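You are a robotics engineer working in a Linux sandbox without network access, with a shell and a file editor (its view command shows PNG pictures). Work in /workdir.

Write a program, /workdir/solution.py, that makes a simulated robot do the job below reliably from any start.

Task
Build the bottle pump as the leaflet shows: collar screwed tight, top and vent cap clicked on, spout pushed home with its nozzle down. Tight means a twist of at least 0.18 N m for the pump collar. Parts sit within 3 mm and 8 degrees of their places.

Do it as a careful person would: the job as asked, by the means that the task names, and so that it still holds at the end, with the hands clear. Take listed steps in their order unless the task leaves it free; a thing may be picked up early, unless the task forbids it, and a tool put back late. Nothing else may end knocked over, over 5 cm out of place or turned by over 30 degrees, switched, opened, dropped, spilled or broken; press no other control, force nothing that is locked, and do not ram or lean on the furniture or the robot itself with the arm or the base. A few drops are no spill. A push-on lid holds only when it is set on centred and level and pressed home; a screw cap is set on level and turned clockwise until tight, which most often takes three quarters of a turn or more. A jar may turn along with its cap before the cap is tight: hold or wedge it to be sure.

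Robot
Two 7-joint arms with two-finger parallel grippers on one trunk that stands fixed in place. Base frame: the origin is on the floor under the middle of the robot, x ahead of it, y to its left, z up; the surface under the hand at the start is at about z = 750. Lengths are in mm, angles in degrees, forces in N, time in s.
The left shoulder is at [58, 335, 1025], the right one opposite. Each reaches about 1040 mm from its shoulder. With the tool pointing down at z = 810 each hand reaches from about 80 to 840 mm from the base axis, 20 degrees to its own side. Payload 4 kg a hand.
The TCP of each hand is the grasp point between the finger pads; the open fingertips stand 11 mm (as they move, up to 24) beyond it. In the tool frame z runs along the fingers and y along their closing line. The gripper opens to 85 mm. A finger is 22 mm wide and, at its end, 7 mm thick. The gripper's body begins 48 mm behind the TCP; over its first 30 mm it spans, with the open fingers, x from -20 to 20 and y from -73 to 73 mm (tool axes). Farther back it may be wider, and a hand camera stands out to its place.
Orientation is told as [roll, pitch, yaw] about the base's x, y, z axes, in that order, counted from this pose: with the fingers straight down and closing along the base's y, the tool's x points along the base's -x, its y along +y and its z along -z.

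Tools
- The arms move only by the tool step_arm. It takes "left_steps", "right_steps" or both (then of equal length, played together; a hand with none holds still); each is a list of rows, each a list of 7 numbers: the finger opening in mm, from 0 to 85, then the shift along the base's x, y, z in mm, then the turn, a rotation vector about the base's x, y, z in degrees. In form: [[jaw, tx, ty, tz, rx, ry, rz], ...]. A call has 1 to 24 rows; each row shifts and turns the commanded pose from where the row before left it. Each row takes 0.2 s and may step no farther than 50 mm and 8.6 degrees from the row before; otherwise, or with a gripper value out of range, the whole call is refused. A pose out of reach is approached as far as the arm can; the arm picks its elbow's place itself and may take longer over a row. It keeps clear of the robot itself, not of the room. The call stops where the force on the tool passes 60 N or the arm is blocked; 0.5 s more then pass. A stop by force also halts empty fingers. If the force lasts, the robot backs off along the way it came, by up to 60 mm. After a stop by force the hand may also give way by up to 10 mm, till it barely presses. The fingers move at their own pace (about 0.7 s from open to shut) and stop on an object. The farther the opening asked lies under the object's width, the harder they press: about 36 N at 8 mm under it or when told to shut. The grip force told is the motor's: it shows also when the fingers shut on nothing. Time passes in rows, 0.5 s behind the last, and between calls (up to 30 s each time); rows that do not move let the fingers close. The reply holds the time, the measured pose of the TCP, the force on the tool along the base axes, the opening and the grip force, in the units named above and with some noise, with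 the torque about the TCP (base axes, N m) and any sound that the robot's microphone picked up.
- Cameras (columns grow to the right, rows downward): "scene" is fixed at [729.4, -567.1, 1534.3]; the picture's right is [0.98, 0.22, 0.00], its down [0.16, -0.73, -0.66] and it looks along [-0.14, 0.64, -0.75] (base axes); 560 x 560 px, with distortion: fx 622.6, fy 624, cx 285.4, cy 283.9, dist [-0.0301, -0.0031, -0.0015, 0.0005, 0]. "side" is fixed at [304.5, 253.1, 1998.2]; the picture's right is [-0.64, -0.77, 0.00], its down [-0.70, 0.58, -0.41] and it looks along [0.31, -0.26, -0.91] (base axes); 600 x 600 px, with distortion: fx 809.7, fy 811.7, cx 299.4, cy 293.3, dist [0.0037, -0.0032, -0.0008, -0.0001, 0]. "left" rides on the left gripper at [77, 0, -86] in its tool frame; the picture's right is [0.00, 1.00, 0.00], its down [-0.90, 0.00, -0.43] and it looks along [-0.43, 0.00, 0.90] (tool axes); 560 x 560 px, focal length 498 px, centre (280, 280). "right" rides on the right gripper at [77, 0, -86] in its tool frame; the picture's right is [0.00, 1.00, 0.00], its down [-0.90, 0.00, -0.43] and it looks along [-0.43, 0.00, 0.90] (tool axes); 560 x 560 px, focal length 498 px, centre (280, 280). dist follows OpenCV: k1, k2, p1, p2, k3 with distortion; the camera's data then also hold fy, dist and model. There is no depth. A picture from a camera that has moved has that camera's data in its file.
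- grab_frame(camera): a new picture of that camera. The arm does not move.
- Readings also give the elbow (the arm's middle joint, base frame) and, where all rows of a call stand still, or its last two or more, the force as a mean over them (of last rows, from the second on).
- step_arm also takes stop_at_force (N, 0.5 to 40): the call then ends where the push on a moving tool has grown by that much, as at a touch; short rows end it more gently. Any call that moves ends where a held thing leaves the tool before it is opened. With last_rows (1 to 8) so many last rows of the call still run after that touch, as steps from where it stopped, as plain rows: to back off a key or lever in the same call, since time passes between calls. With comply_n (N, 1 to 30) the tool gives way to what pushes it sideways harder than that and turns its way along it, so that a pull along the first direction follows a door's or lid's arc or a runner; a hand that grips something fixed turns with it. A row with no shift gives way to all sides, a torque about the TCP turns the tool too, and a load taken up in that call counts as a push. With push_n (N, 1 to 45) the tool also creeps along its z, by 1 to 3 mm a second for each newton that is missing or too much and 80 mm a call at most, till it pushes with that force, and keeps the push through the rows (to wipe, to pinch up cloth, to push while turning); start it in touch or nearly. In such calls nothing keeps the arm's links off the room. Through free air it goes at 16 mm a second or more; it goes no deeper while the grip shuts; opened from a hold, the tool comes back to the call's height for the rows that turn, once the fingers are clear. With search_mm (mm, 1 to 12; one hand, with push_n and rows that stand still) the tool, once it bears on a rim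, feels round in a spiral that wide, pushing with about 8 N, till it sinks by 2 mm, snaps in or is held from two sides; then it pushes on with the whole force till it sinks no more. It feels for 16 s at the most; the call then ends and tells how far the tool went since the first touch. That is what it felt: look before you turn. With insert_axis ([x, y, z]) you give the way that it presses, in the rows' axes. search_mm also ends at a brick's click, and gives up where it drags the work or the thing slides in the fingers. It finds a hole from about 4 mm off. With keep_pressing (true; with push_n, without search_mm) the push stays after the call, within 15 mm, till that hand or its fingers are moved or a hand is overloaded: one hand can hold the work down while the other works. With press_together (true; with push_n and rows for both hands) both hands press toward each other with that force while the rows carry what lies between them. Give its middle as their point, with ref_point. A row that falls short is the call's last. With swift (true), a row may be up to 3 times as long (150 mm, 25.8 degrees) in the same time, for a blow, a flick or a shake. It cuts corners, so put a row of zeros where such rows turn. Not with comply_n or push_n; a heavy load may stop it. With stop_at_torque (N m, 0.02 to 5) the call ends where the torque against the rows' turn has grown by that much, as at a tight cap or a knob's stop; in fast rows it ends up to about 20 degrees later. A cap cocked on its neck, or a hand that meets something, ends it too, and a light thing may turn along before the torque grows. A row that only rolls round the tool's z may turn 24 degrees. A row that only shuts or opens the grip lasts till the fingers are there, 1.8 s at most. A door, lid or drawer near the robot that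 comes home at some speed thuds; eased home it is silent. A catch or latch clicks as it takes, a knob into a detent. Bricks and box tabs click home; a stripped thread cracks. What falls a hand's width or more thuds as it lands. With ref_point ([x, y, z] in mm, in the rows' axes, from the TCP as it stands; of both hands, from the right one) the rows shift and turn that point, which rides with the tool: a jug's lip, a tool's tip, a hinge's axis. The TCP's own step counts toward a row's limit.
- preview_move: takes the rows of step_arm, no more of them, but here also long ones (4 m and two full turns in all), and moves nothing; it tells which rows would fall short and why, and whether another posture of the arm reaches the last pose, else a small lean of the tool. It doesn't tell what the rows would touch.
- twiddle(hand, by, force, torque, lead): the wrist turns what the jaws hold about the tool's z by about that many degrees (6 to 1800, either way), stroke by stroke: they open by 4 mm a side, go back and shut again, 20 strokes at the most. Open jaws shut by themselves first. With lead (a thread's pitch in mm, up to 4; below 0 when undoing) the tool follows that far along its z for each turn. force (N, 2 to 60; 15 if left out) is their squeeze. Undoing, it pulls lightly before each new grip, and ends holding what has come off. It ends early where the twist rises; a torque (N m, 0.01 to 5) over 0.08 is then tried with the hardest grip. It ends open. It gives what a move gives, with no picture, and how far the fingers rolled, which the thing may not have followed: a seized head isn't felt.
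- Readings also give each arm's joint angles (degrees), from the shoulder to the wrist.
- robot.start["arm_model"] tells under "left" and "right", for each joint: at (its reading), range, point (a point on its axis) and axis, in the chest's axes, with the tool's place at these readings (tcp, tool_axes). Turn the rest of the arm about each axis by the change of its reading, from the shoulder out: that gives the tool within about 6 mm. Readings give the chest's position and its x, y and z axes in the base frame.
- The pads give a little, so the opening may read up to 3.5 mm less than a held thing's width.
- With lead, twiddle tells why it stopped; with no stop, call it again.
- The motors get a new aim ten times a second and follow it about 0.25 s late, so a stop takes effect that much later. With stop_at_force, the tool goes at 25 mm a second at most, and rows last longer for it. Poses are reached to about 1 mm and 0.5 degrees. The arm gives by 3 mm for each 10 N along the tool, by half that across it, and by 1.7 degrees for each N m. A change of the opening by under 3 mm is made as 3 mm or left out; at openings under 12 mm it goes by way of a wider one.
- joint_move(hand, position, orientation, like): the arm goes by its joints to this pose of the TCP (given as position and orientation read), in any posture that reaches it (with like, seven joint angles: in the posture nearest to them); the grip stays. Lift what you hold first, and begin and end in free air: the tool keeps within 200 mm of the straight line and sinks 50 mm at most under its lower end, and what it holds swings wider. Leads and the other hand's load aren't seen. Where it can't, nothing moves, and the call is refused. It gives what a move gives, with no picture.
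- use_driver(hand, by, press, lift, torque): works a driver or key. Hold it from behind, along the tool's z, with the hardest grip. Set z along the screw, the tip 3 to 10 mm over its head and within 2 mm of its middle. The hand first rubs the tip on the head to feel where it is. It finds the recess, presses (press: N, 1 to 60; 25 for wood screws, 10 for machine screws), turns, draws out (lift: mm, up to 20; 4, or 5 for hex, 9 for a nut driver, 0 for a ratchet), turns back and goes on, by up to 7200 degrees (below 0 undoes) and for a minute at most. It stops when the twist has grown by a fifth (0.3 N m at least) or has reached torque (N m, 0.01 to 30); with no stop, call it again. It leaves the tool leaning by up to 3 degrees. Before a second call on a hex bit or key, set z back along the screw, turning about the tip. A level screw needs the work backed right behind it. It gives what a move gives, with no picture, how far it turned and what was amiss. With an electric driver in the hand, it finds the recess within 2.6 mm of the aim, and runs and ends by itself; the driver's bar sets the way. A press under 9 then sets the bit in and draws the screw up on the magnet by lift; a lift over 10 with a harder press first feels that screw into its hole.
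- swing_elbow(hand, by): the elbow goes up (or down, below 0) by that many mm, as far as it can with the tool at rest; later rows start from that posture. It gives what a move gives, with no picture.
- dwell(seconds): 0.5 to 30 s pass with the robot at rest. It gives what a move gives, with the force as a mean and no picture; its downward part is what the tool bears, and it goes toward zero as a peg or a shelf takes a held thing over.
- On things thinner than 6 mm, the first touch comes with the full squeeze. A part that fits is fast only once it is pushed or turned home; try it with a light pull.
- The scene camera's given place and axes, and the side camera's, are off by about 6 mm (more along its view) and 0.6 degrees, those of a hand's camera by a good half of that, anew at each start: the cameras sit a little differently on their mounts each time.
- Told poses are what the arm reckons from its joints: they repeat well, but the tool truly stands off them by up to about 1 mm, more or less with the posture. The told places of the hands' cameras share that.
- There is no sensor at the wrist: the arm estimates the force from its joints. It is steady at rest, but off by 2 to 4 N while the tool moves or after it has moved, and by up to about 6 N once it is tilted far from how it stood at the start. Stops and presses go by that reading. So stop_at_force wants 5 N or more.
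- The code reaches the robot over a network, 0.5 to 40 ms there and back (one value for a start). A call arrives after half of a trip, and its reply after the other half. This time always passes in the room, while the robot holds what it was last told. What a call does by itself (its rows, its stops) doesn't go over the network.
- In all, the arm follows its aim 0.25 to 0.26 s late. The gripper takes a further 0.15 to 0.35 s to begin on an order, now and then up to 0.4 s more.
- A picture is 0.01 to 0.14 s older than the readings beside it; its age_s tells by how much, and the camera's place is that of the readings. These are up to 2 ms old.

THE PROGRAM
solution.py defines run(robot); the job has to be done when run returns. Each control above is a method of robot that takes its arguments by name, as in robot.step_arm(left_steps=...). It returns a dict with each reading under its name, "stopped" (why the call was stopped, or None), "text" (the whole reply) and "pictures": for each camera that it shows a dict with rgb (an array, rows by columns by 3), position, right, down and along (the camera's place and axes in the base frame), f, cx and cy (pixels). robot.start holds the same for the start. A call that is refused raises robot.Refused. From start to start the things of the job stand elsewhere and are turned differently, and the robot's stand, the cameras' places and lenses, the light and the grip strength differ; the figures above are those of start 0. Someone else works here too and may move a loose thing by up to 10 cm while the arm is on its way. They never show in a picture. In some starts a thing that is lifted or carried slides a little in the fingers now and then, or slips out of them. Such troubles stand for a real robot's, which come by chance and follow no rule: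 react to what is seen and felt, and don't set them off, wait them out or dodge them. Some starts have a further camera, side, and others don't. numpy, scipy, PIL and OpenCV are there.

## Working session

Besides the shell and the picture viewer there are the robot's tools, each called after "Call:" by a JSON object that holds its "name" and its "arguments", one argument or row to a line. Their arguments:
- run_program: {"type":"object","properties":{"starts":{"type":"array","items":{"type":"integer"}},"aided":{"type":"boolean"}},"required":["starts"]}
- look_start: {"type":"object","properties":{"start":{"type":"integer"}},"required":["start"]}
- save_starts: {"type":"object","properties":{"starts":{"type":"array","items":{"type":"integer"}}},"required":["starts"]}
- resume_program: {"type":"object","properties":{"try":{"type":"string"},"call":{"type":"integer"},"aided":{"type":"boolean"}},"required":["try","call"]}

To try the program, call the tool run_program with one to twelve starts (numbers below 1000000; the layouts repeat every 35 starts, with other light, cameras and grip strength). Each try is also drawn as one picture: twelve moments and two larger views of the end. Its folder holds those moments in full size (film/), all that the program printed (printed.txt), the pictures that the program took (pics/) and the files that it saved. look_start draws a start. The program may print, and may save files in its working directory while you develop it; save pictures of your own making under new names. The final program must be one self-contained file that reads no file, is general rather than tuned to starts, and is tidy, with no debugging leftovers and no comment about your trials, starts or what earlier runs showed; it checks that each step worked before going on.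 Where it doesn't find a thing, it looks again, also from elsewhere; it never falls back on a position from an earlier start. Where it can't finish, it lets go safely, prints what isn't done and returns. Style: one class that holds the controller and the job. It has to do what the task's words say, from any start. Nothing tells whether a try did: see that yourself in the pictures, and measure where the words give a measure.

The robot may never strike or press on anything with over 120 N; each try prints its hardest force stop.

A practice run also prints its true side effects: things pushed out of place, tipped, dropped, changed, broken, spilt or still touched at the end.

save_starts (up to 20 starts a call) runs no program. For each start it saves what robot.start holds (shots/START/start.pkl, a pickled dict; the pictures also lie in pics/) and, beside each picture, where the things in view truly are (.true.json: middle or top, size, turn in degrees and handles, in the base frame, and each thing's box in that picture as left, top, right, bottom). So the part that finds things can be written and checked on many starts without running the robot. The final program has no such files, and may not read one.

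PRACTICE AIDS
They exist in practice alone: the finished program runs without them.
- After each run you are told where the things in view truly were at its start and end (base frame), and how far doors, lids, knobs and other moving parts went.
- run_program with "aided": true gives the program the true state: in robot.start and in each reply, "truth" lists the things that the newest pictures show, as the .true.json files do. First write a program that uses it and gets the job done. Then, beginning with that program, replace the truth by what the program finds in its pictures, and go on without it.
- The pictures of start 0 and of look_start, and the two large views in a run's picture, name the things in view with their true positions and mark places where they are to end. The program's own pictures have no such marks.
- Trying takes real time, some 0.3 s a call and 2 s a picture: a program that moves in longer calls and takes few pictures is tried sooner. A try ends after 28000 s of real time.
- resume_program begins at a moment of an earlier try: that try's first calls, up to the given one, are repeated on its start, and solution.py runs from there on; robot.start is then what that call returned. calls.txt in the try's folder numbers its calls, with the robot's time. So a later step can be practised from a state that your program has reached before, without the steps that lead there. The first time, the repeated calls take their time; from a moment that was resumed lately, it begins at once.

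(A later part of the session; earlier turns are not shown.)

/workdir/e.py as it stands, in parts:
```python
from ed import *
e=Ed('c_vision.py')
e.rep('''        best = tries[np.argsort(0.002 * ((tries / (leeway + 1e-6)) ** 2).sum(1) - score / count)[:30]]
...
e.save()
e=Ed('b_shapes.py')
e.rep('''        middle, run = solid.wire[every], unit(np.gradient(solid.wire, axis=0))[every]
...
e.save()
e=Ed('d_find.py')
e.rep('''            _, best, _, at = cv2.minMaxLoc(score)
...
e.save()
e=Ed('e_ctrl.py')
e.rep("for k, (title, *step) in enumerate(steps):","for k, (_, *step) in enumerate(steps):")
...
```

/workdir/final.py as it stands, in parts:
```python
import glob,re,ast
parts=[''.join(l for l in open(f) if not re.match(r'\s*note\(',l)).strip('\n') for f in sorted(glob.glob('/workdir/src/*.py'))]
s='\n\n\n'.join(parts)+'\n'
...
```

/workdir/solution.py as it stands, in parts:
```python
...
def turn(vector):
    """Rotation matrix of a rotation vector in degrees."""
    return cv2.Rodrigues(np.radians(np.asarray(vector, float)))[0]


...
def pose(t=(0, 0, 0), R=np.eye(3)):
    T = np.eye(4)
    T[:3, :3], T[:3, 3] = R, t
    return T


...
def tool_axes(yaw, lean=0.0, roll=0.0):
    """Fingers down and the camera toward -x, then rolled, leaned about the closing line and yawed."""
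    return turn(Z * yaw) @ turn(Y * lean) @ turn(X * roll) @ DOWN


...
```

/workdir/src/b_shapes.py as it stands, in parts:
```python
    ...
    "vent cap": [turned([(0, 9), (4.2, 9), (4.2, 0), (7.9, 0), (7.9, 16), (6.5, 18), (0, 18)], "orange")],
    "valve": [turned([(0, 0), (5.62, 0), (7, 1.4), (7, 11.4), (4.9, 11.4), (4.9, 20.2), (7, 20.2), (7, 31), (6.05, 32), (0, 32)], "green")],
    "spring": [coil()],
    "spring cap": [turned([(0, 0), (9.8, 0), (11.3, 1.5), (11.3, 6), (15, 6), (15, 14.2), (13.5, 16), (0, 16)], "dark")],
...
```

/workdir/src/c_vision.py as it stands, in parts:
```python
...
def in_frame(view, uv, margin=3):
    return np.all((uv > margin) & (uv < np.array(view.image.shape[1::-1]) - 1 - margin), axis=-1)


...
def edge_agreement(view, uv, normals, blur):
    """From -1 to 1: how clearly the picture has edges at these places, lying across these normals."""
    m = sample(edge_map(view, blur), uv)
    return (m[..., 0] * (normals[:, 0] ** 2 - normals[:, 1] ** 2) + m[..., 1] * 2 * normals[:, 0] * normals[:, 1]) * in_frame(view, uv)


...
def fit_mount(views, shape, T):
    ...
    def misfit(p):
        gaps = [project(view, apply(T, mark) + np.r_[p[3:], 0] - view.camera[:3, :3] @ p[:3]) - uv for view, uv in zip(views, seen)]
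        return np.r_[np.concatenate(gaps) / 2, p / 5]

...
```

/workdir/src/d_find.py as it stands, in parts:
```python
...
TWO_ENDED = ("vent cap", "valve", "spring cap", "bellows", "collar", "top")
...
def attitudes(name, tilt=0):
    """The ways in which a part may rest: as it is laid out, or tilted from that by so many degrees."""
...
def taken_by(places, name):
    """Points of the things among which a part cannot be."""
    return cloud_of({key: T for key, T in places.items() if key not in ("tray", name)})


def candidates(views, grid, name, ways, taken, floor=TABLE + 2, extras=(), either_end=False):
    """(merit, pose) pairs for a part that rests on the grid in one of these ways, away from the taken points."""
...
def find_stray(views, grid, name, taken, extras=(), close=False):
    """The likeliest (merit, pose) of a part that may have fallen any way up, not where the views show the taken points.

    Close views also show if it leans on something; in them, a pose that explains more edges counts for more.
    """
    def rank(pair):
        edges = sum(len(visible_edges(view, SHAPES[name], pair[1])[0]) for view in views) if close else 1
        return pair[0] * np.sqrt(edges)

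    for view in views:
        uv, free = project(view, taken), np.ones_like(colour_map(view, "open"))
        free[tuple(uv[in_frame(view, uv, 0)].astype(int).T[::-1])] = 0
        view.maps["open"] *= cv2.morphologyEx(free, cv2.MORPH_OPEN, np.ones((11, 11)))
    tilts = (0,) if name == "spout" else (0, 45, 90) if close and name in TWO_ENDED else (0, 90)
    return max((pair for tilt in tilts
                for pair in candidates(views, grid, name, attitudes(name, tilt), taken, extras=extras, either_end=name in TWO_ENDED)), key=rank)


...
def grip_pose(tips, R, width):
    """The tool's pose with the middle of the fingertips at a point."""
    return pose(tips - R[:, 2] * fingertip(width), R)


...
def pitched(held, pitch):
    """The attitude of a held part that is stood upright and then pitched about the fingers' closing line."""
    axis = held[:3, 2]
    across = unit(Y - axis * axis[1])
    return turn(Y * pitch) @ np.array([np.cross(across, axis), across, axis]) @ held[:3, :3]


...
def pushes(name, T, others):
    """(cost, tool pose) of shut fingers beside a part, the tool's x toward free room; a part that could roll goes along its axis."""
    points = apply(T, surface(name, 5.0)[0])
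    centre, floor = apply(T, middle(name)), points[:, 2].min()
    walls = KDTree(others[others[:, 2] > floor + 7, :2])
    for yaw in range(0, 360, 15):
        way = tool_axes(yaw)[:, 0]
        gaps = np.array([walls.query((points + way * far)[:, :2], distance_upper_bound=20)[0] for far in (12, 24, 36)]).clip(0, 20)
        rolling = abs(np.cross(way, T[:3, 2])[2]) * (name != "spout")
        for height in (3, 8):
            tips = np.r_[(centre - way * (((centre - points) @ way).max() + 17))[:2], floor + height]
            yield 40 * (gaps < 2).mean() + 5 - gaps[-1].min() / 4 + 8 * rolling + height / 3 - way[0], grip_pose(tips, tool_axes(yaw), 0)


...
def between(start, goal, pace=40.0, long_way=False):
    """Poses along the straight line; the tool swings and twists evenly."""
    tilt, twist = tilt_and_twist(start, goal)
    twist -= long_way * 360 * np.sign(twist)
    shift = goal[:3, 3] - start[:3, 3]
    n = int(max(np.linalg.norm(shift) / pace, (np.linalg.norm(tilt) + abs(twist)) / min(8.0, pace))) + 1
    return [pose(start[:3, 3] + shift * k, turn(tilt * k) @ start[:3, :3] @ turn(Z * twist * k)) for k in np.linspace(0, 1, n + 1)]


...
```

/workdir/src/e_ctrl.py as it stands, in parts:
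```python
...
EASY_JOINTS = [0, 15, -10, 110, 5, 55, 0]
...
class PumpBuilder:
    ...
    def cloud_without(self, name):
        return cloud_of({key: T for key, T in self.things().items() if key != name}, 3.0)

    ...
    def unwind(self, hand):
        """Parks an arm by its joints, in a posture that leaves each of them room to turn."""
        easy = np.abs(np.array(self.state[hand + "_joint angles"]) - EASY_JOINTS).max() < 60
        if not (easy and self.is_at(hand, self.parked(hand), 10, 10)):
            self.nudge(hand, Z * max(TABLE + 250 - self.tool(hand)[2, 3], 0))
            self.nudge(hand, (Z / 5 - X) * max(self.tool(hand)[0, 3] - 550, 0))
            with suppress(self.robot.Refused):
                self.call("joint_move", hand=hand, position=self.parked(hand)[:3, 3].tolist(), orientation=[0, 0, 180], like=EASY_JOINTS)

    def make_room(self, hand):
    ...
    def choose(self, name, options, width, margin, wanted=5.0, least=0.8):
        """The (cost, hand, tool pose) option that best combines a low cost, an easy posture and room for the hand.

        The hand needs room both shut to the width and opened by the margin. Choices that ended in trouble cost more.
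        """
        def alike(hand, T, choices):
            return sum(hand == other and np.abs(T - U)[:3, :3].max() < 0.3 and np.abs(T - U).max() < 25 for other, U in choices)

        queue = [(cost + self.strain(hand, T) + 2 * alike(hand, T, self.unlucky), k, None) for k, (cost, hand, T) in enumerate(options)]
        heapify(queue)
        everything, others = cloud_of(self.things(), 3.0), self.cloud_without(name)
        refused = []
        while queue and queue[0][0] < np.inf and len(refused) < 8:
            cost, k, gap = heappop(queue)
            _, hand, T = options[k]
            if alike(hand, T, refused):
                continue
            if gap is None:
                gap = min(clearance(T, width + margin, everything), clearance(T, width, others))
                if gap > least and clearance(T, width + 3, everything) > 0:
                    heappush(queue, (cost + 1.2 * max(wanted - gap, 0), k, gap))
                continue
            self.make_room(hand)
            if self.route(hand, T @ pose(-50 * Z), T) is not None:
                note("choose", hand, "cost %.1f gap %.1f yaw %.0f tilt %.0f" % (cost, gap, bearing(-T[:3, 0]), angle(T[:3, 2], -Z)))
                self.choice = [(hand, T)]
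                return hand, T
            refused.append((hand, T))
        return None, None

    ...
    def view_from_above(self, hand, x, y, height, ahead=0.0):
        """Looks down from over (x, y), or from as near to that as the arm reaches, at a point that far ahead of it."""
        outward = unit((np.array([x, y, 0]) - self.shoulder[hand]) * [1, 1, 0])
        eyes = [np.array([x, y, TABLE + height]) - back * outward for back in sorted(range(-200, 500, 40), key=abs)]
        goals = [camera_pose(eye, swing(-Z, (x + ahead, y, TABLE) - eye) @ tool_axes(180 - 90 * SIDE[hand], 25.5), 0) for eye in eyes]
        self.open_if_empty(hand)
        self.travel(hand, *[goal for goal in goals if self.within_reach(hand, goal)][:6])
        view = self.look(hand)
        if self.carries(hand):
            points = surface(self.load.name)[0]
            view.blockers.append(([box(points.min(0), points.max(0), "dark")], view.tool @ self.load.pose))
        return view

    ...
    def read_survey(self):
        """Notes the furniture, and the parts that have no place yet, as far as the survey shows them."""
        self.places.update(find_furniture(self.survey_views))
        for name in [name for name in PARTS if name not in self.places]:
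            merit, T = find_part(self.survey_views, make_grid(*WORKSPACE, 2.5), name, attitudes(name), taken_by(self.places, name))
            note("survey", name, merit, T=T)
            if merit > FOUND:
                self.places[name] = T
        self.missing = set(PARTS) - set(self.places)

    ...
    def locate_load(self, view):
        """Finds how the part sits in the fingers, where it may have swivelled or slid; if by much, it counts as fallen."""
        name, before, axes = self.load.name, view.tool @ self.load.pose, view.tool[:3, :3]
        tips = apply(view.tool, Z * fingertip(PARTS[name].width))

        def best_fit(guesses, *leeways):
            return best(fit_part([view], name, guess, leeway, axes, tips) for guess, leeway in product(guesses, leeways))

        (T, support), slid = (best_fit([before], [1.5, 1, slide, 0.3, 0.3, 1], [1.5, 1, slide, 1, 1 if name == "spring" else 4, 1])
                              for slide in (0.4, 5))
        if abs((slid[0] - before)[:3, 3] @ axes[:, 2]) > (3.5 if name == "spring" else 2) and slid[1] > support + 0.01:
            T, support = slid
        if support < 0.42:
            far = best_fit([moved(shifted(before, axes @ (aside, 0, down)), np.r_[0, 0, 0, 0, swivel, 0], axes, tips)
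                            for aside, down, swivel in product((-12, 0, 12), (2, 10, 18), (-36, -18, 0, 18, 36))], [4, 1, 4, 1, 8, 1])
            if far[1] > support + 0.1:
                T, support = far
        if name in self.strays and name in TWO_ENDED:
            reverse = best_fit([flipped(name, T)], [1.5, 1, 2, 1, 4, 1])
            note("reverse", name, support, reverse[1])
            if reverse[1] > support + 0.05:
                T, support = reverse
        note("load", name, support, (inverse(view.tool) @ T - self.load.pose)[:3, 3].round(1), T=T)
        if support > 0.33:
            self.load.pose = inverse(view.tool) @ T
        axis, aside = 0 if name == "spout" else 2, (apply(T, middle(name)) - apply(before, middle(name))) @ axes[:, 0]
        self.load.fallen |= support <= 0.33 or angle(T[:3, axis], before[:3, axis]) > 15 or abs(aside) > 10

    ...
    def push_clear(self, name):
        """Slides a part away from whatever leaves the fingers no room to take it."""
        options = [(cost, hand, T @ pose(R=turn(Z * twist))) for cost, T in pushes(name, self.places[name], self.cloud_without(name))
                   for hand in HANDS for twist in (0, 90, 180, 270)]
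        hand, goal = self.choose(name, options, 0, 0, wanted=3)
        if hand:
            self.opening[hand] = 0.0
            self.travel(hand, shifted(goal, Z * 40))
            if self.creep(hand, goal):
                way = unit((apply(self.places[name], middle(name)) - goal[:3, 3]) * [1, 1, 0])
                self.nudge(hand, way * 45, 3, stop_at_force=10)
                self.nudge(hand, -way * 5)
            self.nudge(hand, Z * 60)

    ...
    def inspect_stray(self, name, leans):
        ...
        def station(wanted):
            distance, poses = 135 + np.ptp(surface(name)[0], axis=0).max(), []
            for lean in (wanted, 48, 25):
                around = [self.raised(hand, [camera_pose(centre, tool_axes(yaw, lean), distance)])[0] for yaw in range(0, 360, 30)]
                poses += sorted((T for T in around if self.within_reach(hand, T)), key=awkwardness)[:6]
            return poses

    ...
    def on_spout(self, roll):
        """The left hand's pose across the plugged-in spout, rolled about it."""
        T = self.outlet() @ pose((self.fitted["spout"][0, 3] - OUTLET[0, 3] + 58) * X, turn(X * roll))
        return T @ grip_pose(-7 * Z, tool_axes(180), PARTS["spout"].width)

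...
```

```bash
cd /workdir && sed -n 1290,1760p solution.py
```

```text
        for leans in ((25, -10), (-10, 25), (25, -10), (5, -15), (25, -10)):
            if name in self.missing:
                self.search(name, decoys[1:])
            hands = self.inspect_stray(name, leans) if name in self.strays else self.inspect(name, target)
            if hands:
                return self.grasp(name, *self.plan_grasp(name, hands, target))
            if name in self.missing:
                decoys.append(apply(self.places[name], surface(name)[0]))
        raise RuntimeError(f"the {name} does not stay where it is seen")

    def grasp(self, name, hand, goal, opening):
        spec, T = PARTS[name], self.places[name]
        over = goal @ pose(-Z * (apply(T, surface(name)[0])[:, 2].max() - goal[2, 3] + 30) / -goal[2, 2])
        self.opening[hand] = opening
        self.travel(hand, over)
        self.settle(hand, over, 0.7)
        if self.creep(hand, goal):
            self.jaws(hand, spec.width - 8)
        if not -3.5 < self.width(hand) - spec.width < (1.6 if stands(T) or name == "spout" else 3):
            self.let_go(hand)
            self.missing.add(name)
            raise RuntimeError(f"the fingers missed the {name}")
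        self.load = Record(hand=hand, name=name, pose=inverse(self.tool(hand)) @ T, fallen=name != "spout" and not stands(T))
        self.load.pose[1, 3] -= (inverse(self.tool(hand)) @ goal @ pose(Z * fingertip(spec.width)))[1, 3]
        del self.places[name]
        self.nudge(hand, 10 * (Z - goal[:3, 2]), 10)

    def let_go(self, hand, back=45):
        self.load = None
        self.jaws(hand, self.width(hand) + 11)
        self.nudge(hand, -self.tool(hand)[:3, 2] * back)

    def free_spots(self, centres, radius):
        """Those of the centres that have that much free table around them, else the freest."""
        points = cloud_of(self.things(), 4.0)[:, :2]
        rooms = [np.linalg.norm(points - centre, axis=1).min(initial=radius) for centre in centres]
        return [centre for centre, room in zip(centres, rooms) if room >= max(rooms)]

    def lay_down(self, spots, ways):
        """Sets the carried part on the table at one of the spots, in one of the (cost, attitude) ways."""
        self.unsteady()
        hand, name = self.load.hand, self.load.name
        options = [(cost + 3 * drop, hand, shifted(resting(name, R, spot), Z * drop) @ inverse(self.load.pose))
                   for (cost, R), spot, drop in product(ways, spots, (0, 3, 8))]
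        _, goal = self.choose(name, options, PARTS[name].width, 11, least=0)
        if goal is None:
            raise RuntimeError(f"there is no place to set the {name} down")
        self.travel(hand, shifted(goal, Z * 10))
        self.set_down()

    def set_down(self):
        """Lowers the carried part till the table bears it, and lets go."""
        hand, name = self.load.hand, self.load.name
        for _ in range(2):
            gap = apply(self.tool(hand) @ self.load.pose, surface(name)[0])[:, 2].min() - TABLE
            if gap > 2:
                self.nudge(hand, -Z * (gap + 8), 3, stop_at_force=7)
        T = self.tool(hand) @ self.load.pose
        self.places[name] = upright(T) if name == "body" and stands(T) else resting(name, T[:3, :3], apply(T, middle(name))[:2])
        if name != "spout" and not stands(T):
            self.strays.add(name)
        self.let_go(hand)

    def lay_aside(self):
        """Puts the carried part where the left hand can take it in comfort, upright if it can be brought so."""
        name, held = self.load.name, self.load.pose
        spots = self.free_spots([np.array([x, y]) for y in (230, 280, 180, -180) for x in (430, 400, 370)], 85)[:4]
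        if name == "spout":
            R = (self.tool(self.load.hand) @ held)[:3, :3]
            R = turn(-Z * bearing(R[:, 0])) @ R
            ways = [(abs(wrap(yaw + 135)) / 45, turn(Z * yaw) @ swing(R[:, 0], X) @ R) for yaw in range(0, 360, 45)]
        else:
            ways = [(0, turn(Z * yaw) @ pitched(held, 0)) for yaw in range(0, 360, 30)]
            ways += [(abs(pitch) / 3, turn(Z * yaw) @ pitched(held, pitch)) for yaw in (75, 105, 255, 285) for pitch in (90, -90, 180)]
        self.lay_down(spots, ways)

    def take(self, name, target=None):
        """Picks a part up as it stands; one that has fallen over is first stood up again."""
        if self.load and self.load.name != name:
            self.lay_aside()
        for _ in range(5):
            if not self.load:
                self.pick(name, target)
            if not self.load.fallen:
                return self.load.hand
            self.locate_load(self.look(self.load.hand))
            self.lay_aside()
        raise RuntimeError(f"the {name} does not stay upright")

    # ---- the steadying hand

    def steadying_pose(self, end):
        """The right hand's pose on the body's outlet (end 1) or on the shelf opposite (end -1)."""
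        body = self.places["body"]
        out = body[:3, 0] * end
        return grip_pose(body[:3, 3] + out * 33 + Z * (55 if end > 0 else 50), tool_axes(bearing(out), 70), 18)

    def steady(self, end):
        if self.steadying:
            return
        goal = self.steadying_pose(end)
        self.opening["right"] = 45.0
        self.travel("right", shifted(goal, self.places["body"][:3, 0] * end * 50))
        self.steadying = True
        if self.creep("right", goal):
            self.jaws("right", 0)
        if not 13 < self.width("right") < 23:
            self.missing.add("body")
            raise RuntimeError("the right hand missed the pump")

    def unsteady(self):
        if self.steadying:
            self.jaws("right", 45)
            self.steadying = False
            self.nudge("right", -self.tool("right")[:3, 2] * 60)
            self.park("right")

    # ---- the steps of the job

    def stand_body(self, heading):
        """Stands the body on the free table between the arms, its outlet toward the heading."""
        self.take("body", pose((420, 0, TABLE), turn(Z * heading)))
        spots = self.free_spots([np.array([x, y]) for y in (0, -30, 30) for x in (430, 410, 390, 370, 350)], 85)
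        self.lay_down(spots[:1], [(0, turn(Z * heading))])
        if not self.inspect("body") or abs(wrap(bearing(self.places["body"][:3, 0]) - heading)) > 6:
            raise RuntimeError("the body does not stand as it was set down")

    def is_handy(self, end):
        """Whether the body stands where the right hand can hold that end of it."""
        if "body" not in self.places or not stands(self.places["body"]):
            return False
        goal, around = self.steadying_pose(end), {name: T for name, T in self.places.items() if name != "body"}
        return self.within_reach("right", goal) and clearance(goal, 45, cloud_of(around, 3.0)) > 2

    def over_seat(self, rise):
        """The tool pose, near the present one, that holds the carried part upright this far over its seat."""
        R, held = self.tool(self.load.hand)[:3, :3], self.load.pose
        R = swing(R @ held[:3, 2], Z) @ R
        return pose(apply(self.places["body"], PARTS[self.load.name].seat) + Z * rise - R @ held[:3, 3], R)

    def fetch(self, name):
        """Takes a part so that it can go onto the pump; returns the hand and its pose with the part in place."""
        for _ in range(3):
            hand = self.take(name)
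            body, held = self.places["body"], self.load.pose
            if name == "spout":
                homes = [body @ OUTLET @ pose(-PLUG * X, turn(X * roll)) @ inverse(held) for roll in range(0, 360, 5)]
                options = [(angle(T[:3, 2], -Z) / 5, hand, T) for T in homes if held[0, 0] > 0]
            else:
                seats = [body @ pose(PARTS[name].seat, turn(Z * yaw)) @ inverse(held) for yaw in range(0, 360, 10)]
                options = [((name == "vent cap") * angle(T[:3, 0], body[:3, 0]) / 20, hand, T) for T in seats]
            if hand == "left" or name not in ("spout", "vent cap"):
                _, goal = self.choose(name, options, PARTS[name].width, 8, wanted=3)
                if goal is not None:
                    return hand, goal
            self.lay_aside()
        raise RuntimeError(f"the {name} cannot be held the right way")

    def aim(self, hand):
        """Looks at the carried part and at the pump beside it."""
        view = self.look(hand)
        self.locate_load(view)
        self.locate_pump(view)
        if self.load.fallen:
            raise RuntimeError(f"the {self.load.name} has shifted in the fingers")

    def push_load(self, shift, force):
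        """Pushes the carried part toward its place, where it may stay even if the fingers lose it; returns the stop and its pose."""
        load, self.load = self.load, None
        stopped = self.nudge(load.hand, shift, 3, stop_at_force=force)
        self.load = load
        return stopped, self.tool(load.hand) @ load.pose

    def put_on(self, name):
        """Puts a round part on its seat and sees that it stays there; one that sits askew is taken off again."""
        seat = PARTS[name].seat
        end, heading = (1, TOWARD_RIGHT) if name == "vent cap" else (-1, TOWARD_LEFT)
        if "collar" not in self.fitted and not self.is_handy(end):
            self.stand_body(heading)
        if name in self.missing and name in self.places and self.beside_seat(name, self.places[name]) < 20:
            self.retake(name, self.sight_on_pump(name, self.places["body"] @ pose(seat)))
        if name not in self.fitted:
            self.lower_onto_seat(name)
        self.check_seat(name)

    def beside_seat(self, name, T):
        return np.linalg.norm((apply(T, middle(name)) - apply(self.places["body"], PARTS[name].seat))[:2])

    def retake(self, name, T):
        """Grips a part that was seen at T on the pump; if it was not seen, it has to be searched for."""
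        self.places[name] = self.places["body"] @ pose(PARTS[name].seat) if T is None else T
        self.fitted.pop(name, None)
        self.missing.add(name)
        if T is not None:
            self.unsteady()
            self.grasp(name, *self.plan_grasp(name, HANDS))
            self.missing.remove(name)

    def lower_onto_seat(self, name):
        """Aims, and lowers a part till it bears; if it catches on a rim, tries again a little to the side."""
        spec = PARTS[name]
        hand, goal = self.fetch(name)
        rise = self.pump_top() - TABLE - spec.seat[2] + 6
        aside = -unit(goal[:3, 0] * [1, 1, 0]) * (24 + 0.6 * spec.width) - (self.places["body"][:3, :3] @ spec.seat) * [1, 1, 0]
        lookout = shifted(goal, aside + Z * (rise + 18))
        for attempt in range(6):
            self.travel(hand, lookout)
            self.aim(hand)
            if name == "vent cap" and not self.steadying:
                self.steady(1)
                self.aim(hand)
            offset = turn(Z * 144 * attempt) @ X * 1.3 * (attempt > 0)
            self.glide(hand, shifted(self.over_seat(rise + 12), offset), 16)
            drop = 12 if name == "vent cap" else rise
            self.glide(hand, shifted(self.over_seat(drop), offset), 16)
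            self.settle(hand, shifted(self.over_seat(drop), offset))
            self.heard = ""
            borne, T = self.push_load(-Z * (drop + 6 + spec.press / 2), spec.press)
            T = inverse(self.places["body"]) @ T
            gap = T[2, 3] - spec.seat[2]
            if "snap" in self.heard:
                self.clicked.add(name)
            if name in self.clicked or (borne and gap < spec.slack):
                self.fitted[name] = pose(spec.seat, turn(Z * bearing(T[:3, 0])))
                return self.let_go(hand)
            self.rest(hand)
            self.nudge(hand, Z * (drop - gap), 16)
        self.lay_aside()
        raise RuntimeError(f"the {name} does not go down onto its seat")

    def check_seat(self, name):
        """Looks, from two places if need be, whether a part sits level and fully down."""
        for back in (0, 45):
            T = self.sight_on_pump(name, self.places["body"] @ self.fitted[name], back)
            if T is not None:
                down = T[2, 3] - TABLE - self.fitted[name][2, 3] < (9 if name == "spring" else 4)
                if name in self.clicked or (down and self.beside_seat(name, T) < 3 and angle(T[:3, 2], Z) < 8):
                    return
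        self.clicked.discard(name)
        self.retake(name, T)
        raise RuntimeError(f"the {name} does not sit on its seat")

    def twists(self):
        """The twist about the pump's axis that the two hands feel, as a mean."""
        self.rest("left", 5)
        felt = [self.state[hand + "_moment"][2] + np.cross(self.tool(hand)[:3, 3] - self.places["body"][:3, 3], self.force(hand))[2] / 1000
                for hand in HANDS]
        return np.array(felt)

    def screw_collar(self):
        """Turns the collar down stroke by stroke until both hands feel that it is tight."""
        spec, hand = PARTS["collar"], "left"
        self.make_room(hand)
        self.opening[hand] = 85.0
        first = bearing(self.places["body"][:3, 0]) + 205

        def grip(height, yaw):
            return grip_pose(self.places["body"][:3, 3] + Z * (height + 6), tool_axes(yaw), spec.width)

        self.travel(hand, grip(165, first))
        self.locate_pump(self.look(hand))
        self.steady(-1)
        self.locate_pump(self.look(hand))
        self.opening[hand] = spec.width + 11
        self.glide(hand, grip(self.fitted["collar"][2, 3] + 20, first))
        if not self.creep(hand, grip(self.fitted["collar"][2, 3], first)):
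            self.nudge(hand, Z * 70)
            raise RuntimeError("the fingers do not pass over the collar")
        for _ in range(18):
            height = self.fitted["collar"][2, 3]
            self.settle(hand, grip(height, first))
            slack = self.twists()
            self.jaws(hand, spec.width - 8)
            if abs(self.width(hand) - spec.width) > 3:
                self.let_go(hand, 70)
                raise RuntimeError("the fingers missed the collar")
            turned = 0
            for _ in range(6):
                sink = -Z * PITCH * 5 / 360 * (height > SCREWED)
                stopped = self.play(hand, [(sink, -Z * 5)] * round((120 - turned) / 5), stop_at_torque=0.6)
                if stopped:
                    self.play(hand, [(np.zeros(3), -Z * 2)] * 3)
                felt = (self.twists() - slack) * [1, -1]
                turned = (first - bearing(-self.tool(hand)[:3, 0]) + 30) % 360 - 30
                if felt.min() > 0.25 and felt.mean() > 0.35 and height < SCREWED + 4:
                    self.fitted["collar"][2, 3] = SCREWED
                    self.let_go(hand, 70)
                    return self.check_collar()
                if turned > 115 or not stopped:
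                    break
            self.fitted["collar"][2, 3] = max(height - PITCH * turned / 360, SCREWED)
            self.jaws(hand, spec.width + 11)
        self.nudge(hand, Z * 85)
        raise RuntimeError("the collar does not get tight")

    def check_collar(self):
        T = self.sight_on_pump("collar", self.places["body"] @ self.fitted["collar"])
        if T is not None and T[2, 3] - TABLE > SCREWED + 3:
            self.fitted["collar"][2, 3] = T[2, 3] - TABLE
            raise RuntimeError("the collar is not all the way down")

    def outlet(self):
        return self.places["body"] @ OUTLET

    def plug_in_spout(self):
        """Slides the spout most of the way into the outlet, whichever way its nozzle points."""
        hand, home = self.fetch("spout")

        def holding(depth):
            held, mouth = self.load.pose, self.outlet()
            R = swing(home[:3, :3] @ held[:3, 0], mouth[:3, 0]) @ home[:3, :3]
            return pose(apply(mouth, -depth * X) - R @ held[:3, 3], R)

        for attempt in range(6):
            self.travel(hand, *self.raised(hand, [camera_pose(apply(self.places["body"], (20, 55, 60)), home[:3, :3], 240)]))
            self.aim(hand)
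            if not self.steadying:
                self.steady(-1)
                self.aim(hand)
            self.travel(hand, holding(-30))
            self.locate_load(self.look(hand))
            mouth = self.outlet()
            offset = mouth[:3, :3] @ turn(X * 137 * attempt) @ Z * 0.8 * np.sqrt(attempt)
            self.settle(hand, shifted(holding(-4), offset))
            T = inverse(mouth) @ self.push_load(-mouth[:3, 0] * 22, 10)[1]
            if T[0, 3] < -14 or self.has_slipped_out():
                self.fitted["spout"] = OUTLET @ pose(T[0, 3] * X, swing(T[:3, 0], X) @ T[:3, :3])
                self.load = None
                self.jaws(hand, 30)
                return
            self.glide(hand, holding(-30))
        raise RuntimeError("the spout does not enter the outlet")

    def on_spout(self, roll):
        """The left hand's pose across the plugged-in spout, rolled about it."""
        T = self.outlet() @ pose((self.fitted["spout"][0, 3] - OUTLET[0, 3] + 58) * X, turn(X * roll))
        return T @ grip_pose(-7 * Z, tool_axes(180), PARTS["spout"].width)

    def check_spout(self):
        """Looks at the spout in the outlet; returns its depth and the turn of its nozzle from straight down."""
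        self.opening["left"] = 50.0
        self.glide("left", shifted(self.on_spout(0), Z * 25))
        view, spout = self.look("left"), self.fitted["spout"]
        self.locate_pump(view, without="spout")
        del self.fitted["spout"]
        body = self.places["body"]
        pump = [(SHAPES["body"] + self.fittings(), body)]
        fits = [fit([view], SHAPES["spout"], body @ spout @ pose(R=turn(X * roll)), [4, 0.5, 0.5, 12, 2, 1.5], body[:3, :3], (20, 0, 0), pump)
                for roll in range(0, 360, 30)]
        T, support = best(fits)
        if support < 0.35:
            self.places["spout"] = T
            self.missing.add("spout")
            raise RuntimeError("the spout is not in the outlet")
        T = inverse(self.outlet()) @ T
        roll = turn_of(swing(T[:3, 0], X) @ T[:3, :3])[0]
        self.fitted["spout"] = OUTLET @ pose(T[0, 3] * X, turn(X * roll))
        return -T[0, 3], roll

    def press_spout(self):
        """Pushes along the outlet till the right hand feels a firm push, then eases off; tells whether it felt one."""
        self.rest("left", 3)
        inward, idle, hardest = -self.outlet()[:3, 0], self.force("right"), 0
        for wanted in (15, 4):
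            for _ in range(10):
                felt = (self.force("right") - idle) @ inward
                hardest = max(hardest, felt)
                if abs(wanted - felt) < 1.5:
                    break
                step = inward * np.clip(0.7 * (wanted - felt), -5, 5)
                self.play("left", [(step, np.zeros(3))] + [(np.zeros(3), np.zeros(3))] * 3)
        self.fitted["spout"][0, 3] = OUTLET[0, 3] - PLUG
        return hardest > 10

    def push_spout_home(self):
        """Plugs the spout in, rolls its nozzle down and pushes it home, till it is both felt and seen to be there."""
        if "spout" not in self.fitted:
            self.plug_in_spout()
        else:
            self.travel("left", shifted(self.on_spout(0), Z * 25))
            self.check_spout()
            self.steady(-1)
        hand, pressed = "left", False
        for _ in range(10):
            depth, roll = self.check_spout()
            if pressed and abs(roll) < 5 and depth > PLUG - 1.5:
                return
            low, high = (next((side * lean for lean in (35, 22, 10)
                               if self.can_play(hand, steps_through([self.tool(hand), self.on_spout(side * lean)]))), 0) for side in (-1, 1))
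            stroke = np.clip(roll, low - high, high - low)
            start = np.clip(stroke, low, high)
            self.opening[hand] = 26.0
            self.glide(hand, shifted(self.on_spout(start), -self.on_spout(start)[:3, 2] * 20))
            self.glide(hand, self.on_spout(start), 10)
            self.jaws(hand, 3)
            if abs(self.width(hand) - PARTS["spout"].width) > 3:
                self.let_go(hand)
                raise RuntimeError("the fingers missed the spout")
            if abs(stroke) > 2:
                self.play(hand, steps_through([self.on_spout(start - stroke * k) for k in np.linspace(0, 1, 12)]))
                self.fitted["spout"] = self.fitted["spout"] @ pose(R=turn(-X * stroke))
            pressed = abs(roll) < 6 and self.press_spout()
            self.jaws(hand, 26)
            self.nudge(hand, -self.tool(hand)[:3, 2] * 20)
        raise RuntimeError("the spout does not go home with its nozzle down")

    # ---- the whole job

    def persist(self, step, *arguments):
        self.choice, self.unlucky, self.least_merit = [], [], FOUND
        for attempt in range(ATTEMPTS):
            try:
                if attempt and attempt % 3 == 0:
                    self.withdraw()
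                if attempt:
                    self.unsteady()
                if "body" in self.missing:
                    self.search("body")
                if "valve" in self.fitted and not stands(self.places.get("body", pose())):
                    raise RuntimeError("the pump has fallen over")
                return step(*arguments)
            except self.troubles as trouble:
                self.unlucky, self.choice = self.unlucky + self.choice, []
                if attempt == ATTEMPTS - 1:
                    raise

    def build(self):
        steps = [("survey the table", self.survey),
                 ("stand the body between the arms", self.stand_body, TOWARD_RIGHT),
                 ("set up the left camera", self.calibrate, "left"),
                 ("set up the right camera", self.calibrate, "right"),
                 ("click the vent cap on", self.put_on, "vent cap"),
                 ("turn the body round", self.stand_body, TOWARD_LEFT),
                 ("put the valve in", self.put_on, "valve"),
                 ("put the spring in", self.put_on, "spring"),
                 ("put the spring cap on", self.put_on, "spring cap"),
                 ("put the bellows on", self.put_on, "bellows"),
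                 ("put the collar on", self.put_on, "collar"),
                 ("screw the collar tight", self.screw_collar),
                 ("click the top on", self.put_on, "top"),
                 ("push the spout home, nozzle down", self.push_spout_home)]
        for k, (_, *step) in enumerate(steps):
            try:
                self.persist(*step)
            except self.troubles as trouble:
                print(f"Stopped because {trouble}. Not done: {'; '.join(title for title, *_ in steps[k:])}.")
                break
        else:
            print("The pump is built.")
        self.withdraw()
        if self.load:
            with suppress(*self.troubles):
                self.set_down()
            self.withdraw()

    def withdraw(self):
        """Lays down whatever is held and takes both hands up and away."""
        with suppress(*self.troubles):
            if self.load and "body" not in self.missing:
                self.lay_aside()
        for hand in HANDS:
            with suppress(*self.troubles):
                if hand == "right":
                    self.unsteady()
                self.park(hand)
            with suppress(*self.troubles):
                self.unwind(hand)


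def run(robot):
    PumpBuilder(robot).build()
```

```bash
cd /workdir && cp solution.py /tmp/before.py && cat > /tmp/wrap.py <<'EOF'
import re
def rep(f,a,b):
    p='/workdir/src/'+f; s=open(p).read(); assert s.count(a)==1,(f,a,s.count(a)); open(p,'w').write(s.replace(a,b))
rep('b_shapes.py','(7, 20.2), (7, 31), (6.05, 32), (0, 32)], "green")],','(7, 20.2), (7, 31),\n                      (6.05, 32), (0, 32)], "green")],')
rep('c_vision.py','    return (m[..., 0] * (normals[:, 0] ** 2 - normals[:, 1] ** 2) + m[..., 1] * 2 * normals[:, 0] * normals[:, 1]) * in_frame(view, uv)',
 '    return (m[..., 0] * (normals[:, 0] ** 2 - normals[:, 1] ** 2)\n            + m[..., 1] * 2 * normals[:, 0] * normals[:, 1]) * in_frame(view, uv)')
rep('c_vision.py','@ p[:3]) - uv for view, uv in zip(views, seen)]','@ p[:3]) - uv\n                for view, uv in zip(views, seen)]')
rep('d_find.py','''    return max((pair for tilt in tilts
                for pair in candidates(views, grid, name, attitudes(name, tilt), taken, extras=extras, either_end=name in TWO_ENDED)), key=rank)''',
'''    return max((pair for tilt in tilts for pair in candidates(views, grid, name, attitudes(name, tilt), taken,
                                                              extras=extras, either_end=name in TWO_ENDED)), key=rank)''')
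rep('d_find.py','"""(cost, tool pose) of shut fingers beside a part, the tool\'s x toward free room; a part that could roll goes along its axis."""',
 '"""(cost, tool pose) of shut fingers beside a part, the tool\'s x toward free room and along any axis it could roll on."""')
rep('d_find.py','distance_upper_bound=20)[0] for far in (12, 24, 36)]).clip(0, 20)','distance_upper_bound=20)[0]\n                         for far in (12, 24, 36)]).clip(0, 20)')
rep('d_find.py','yield 40 * (gaps < 2).mean() + 5 - gaps[-1].min() / 4 + 8 * rolling + height / 3 - way[0], grip_pose(tips, tool_axes(yaw), 0)',
 'yield (40 * (gaps < 2).mean() + 5 - gaps[-1].min() / 4 + 8 * rolling + height / 3 - way[0],\n                   grip_pose(tips, tool_axes(yaw), 0))')
rep('d_find.py','turn(Z * twist * k)) for k in np.linspace(0, 1, n + 1)]','turn(Z * twist * k))\n            for k in np.linspace(0, 1, n + 1)]')
rep('e_ctrl.py','.tolist(), orientation=[0, 0, 180], like=EASY_JOINTS)','.tolist(),\n                          orientation=[0, 0, 180], like=EASY_JOINTS)')
rep('e_ctrl.py','self.unlucky), k, None) for k, (cost, hand, T) in enumerate(options)]','self.unlucky), k, None)\n                 for k, (cost, hand, T) in enumerate(options)]')
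rep('e_ctrl.py','25.5), 0) for eye in eyes]','25.5), 0)\n                 for eye in eyes]')
rep('e_ctrl.py','2.5), name, attitudes(name), taken_by(self.places, name))','2.5), name, attitudes(name),\n                                 taken_by(self.places, name))')
rep('e_ctrl.py','[1.5, 1, slide, 0.3, 0.3, 1], [1.5, 1, slide, 1, 1 if name == "spring" else 4, 1])','[1.5, 1, slide, 0.3, 0.3, 1],\n                                       [1.5, 1, slide, 1, 1 if name == "spring" else 4, 1])')
rep('e_ctrl.py','(-36, -18, 0, 18, 36))], [4, 1, 4, 1, 8, 1])','(-36, -18, 0, 18, 36))],\n                           [4, 1, 4, 1, 8, 1])')
rep('e_ctrl.py','turn(Z * twist))) for cost, T in pushes(name, self.places[name], self.cloud_without(name))','turn(Z * twist)))\n                   for cost, T in pushes(name, self.places[name], self.cloud_without(name))')
rep('e_ctrl.py','distance)])[0] for yaw in range(0, 360, 30)]','distance)])[0]\n                          for yaw in range(0, 360, 30)]')
rep('e_ctrl.py','pitched(held, pitch)) for yaw in (75, 105, 255, 285) for pitch in (90, -90, 180)]','pitched(held, pitch))\n                     for yaw in (75, 105, 255, 285) for pitch in (90, -90, 180)]')
rep('e_ctrl.py','"""Pushes the carried part toward its place, where it may stay even if the fingers lose it; returns the stop and its pose."""',
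 '"""Pushes the carried part toward its place, where it may stay even if it slips; returns the stop and its pose."""')
rep('e_ctrl.py','self.state[hand + "_moment"][2] + np.cross(','self.state[hand + "_moment"][2]\n                + np.cross(')
rep('e_ctrl.py','[4, 0.5, 0.5, 12, 2, 1.5], body[:3, :3], (20, 0, 0), pump)','[4, 0.5, 0.5, 12, 2, 1.5],\n                    body[:3, :3], (20, 0, 0), pump)')
rep('e_ctrl.py','self.on_spout(side * lean)]))), 0) for side in (-1, 1))','self.on_spout(side * lean)]))), 0)\n                         for side in (-1, 1))')
EOF
python3 /tmp/wrap.py && python3 final.py && python3 - <<'EOF'
import ast
def norm(p):
    t=ast.parse(open(p).read())
    for n in ast.walk(t):
        if isinstance(n,(ast.FunctionDef,ast.ClassDef,ast.Module)) and ast.get_docstring(n): n.body[0].value.value=''
    return ast.dump(t)
print(norm('/tmp/before.py')==norm('/workdir/solution.py'))
EOF
grep -n 'note\|pickle\|open(\|truth\|print(' solution.py; md5sum solution.py
```

```text
unused attrs set()
1778 lines; longest [126, 126, 127, 127, 128, 128, 128, 128, 128, 128, 129, 130] over 130: 0
True
1753:                print(f"Stopped because {trouble}. Not done: {'; '.join(title for title, *_ in steps[k:])}.")
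1756:            print("The pump is built.")
f949def910f58e121dc9638db0a0aa8d  solution.py
```

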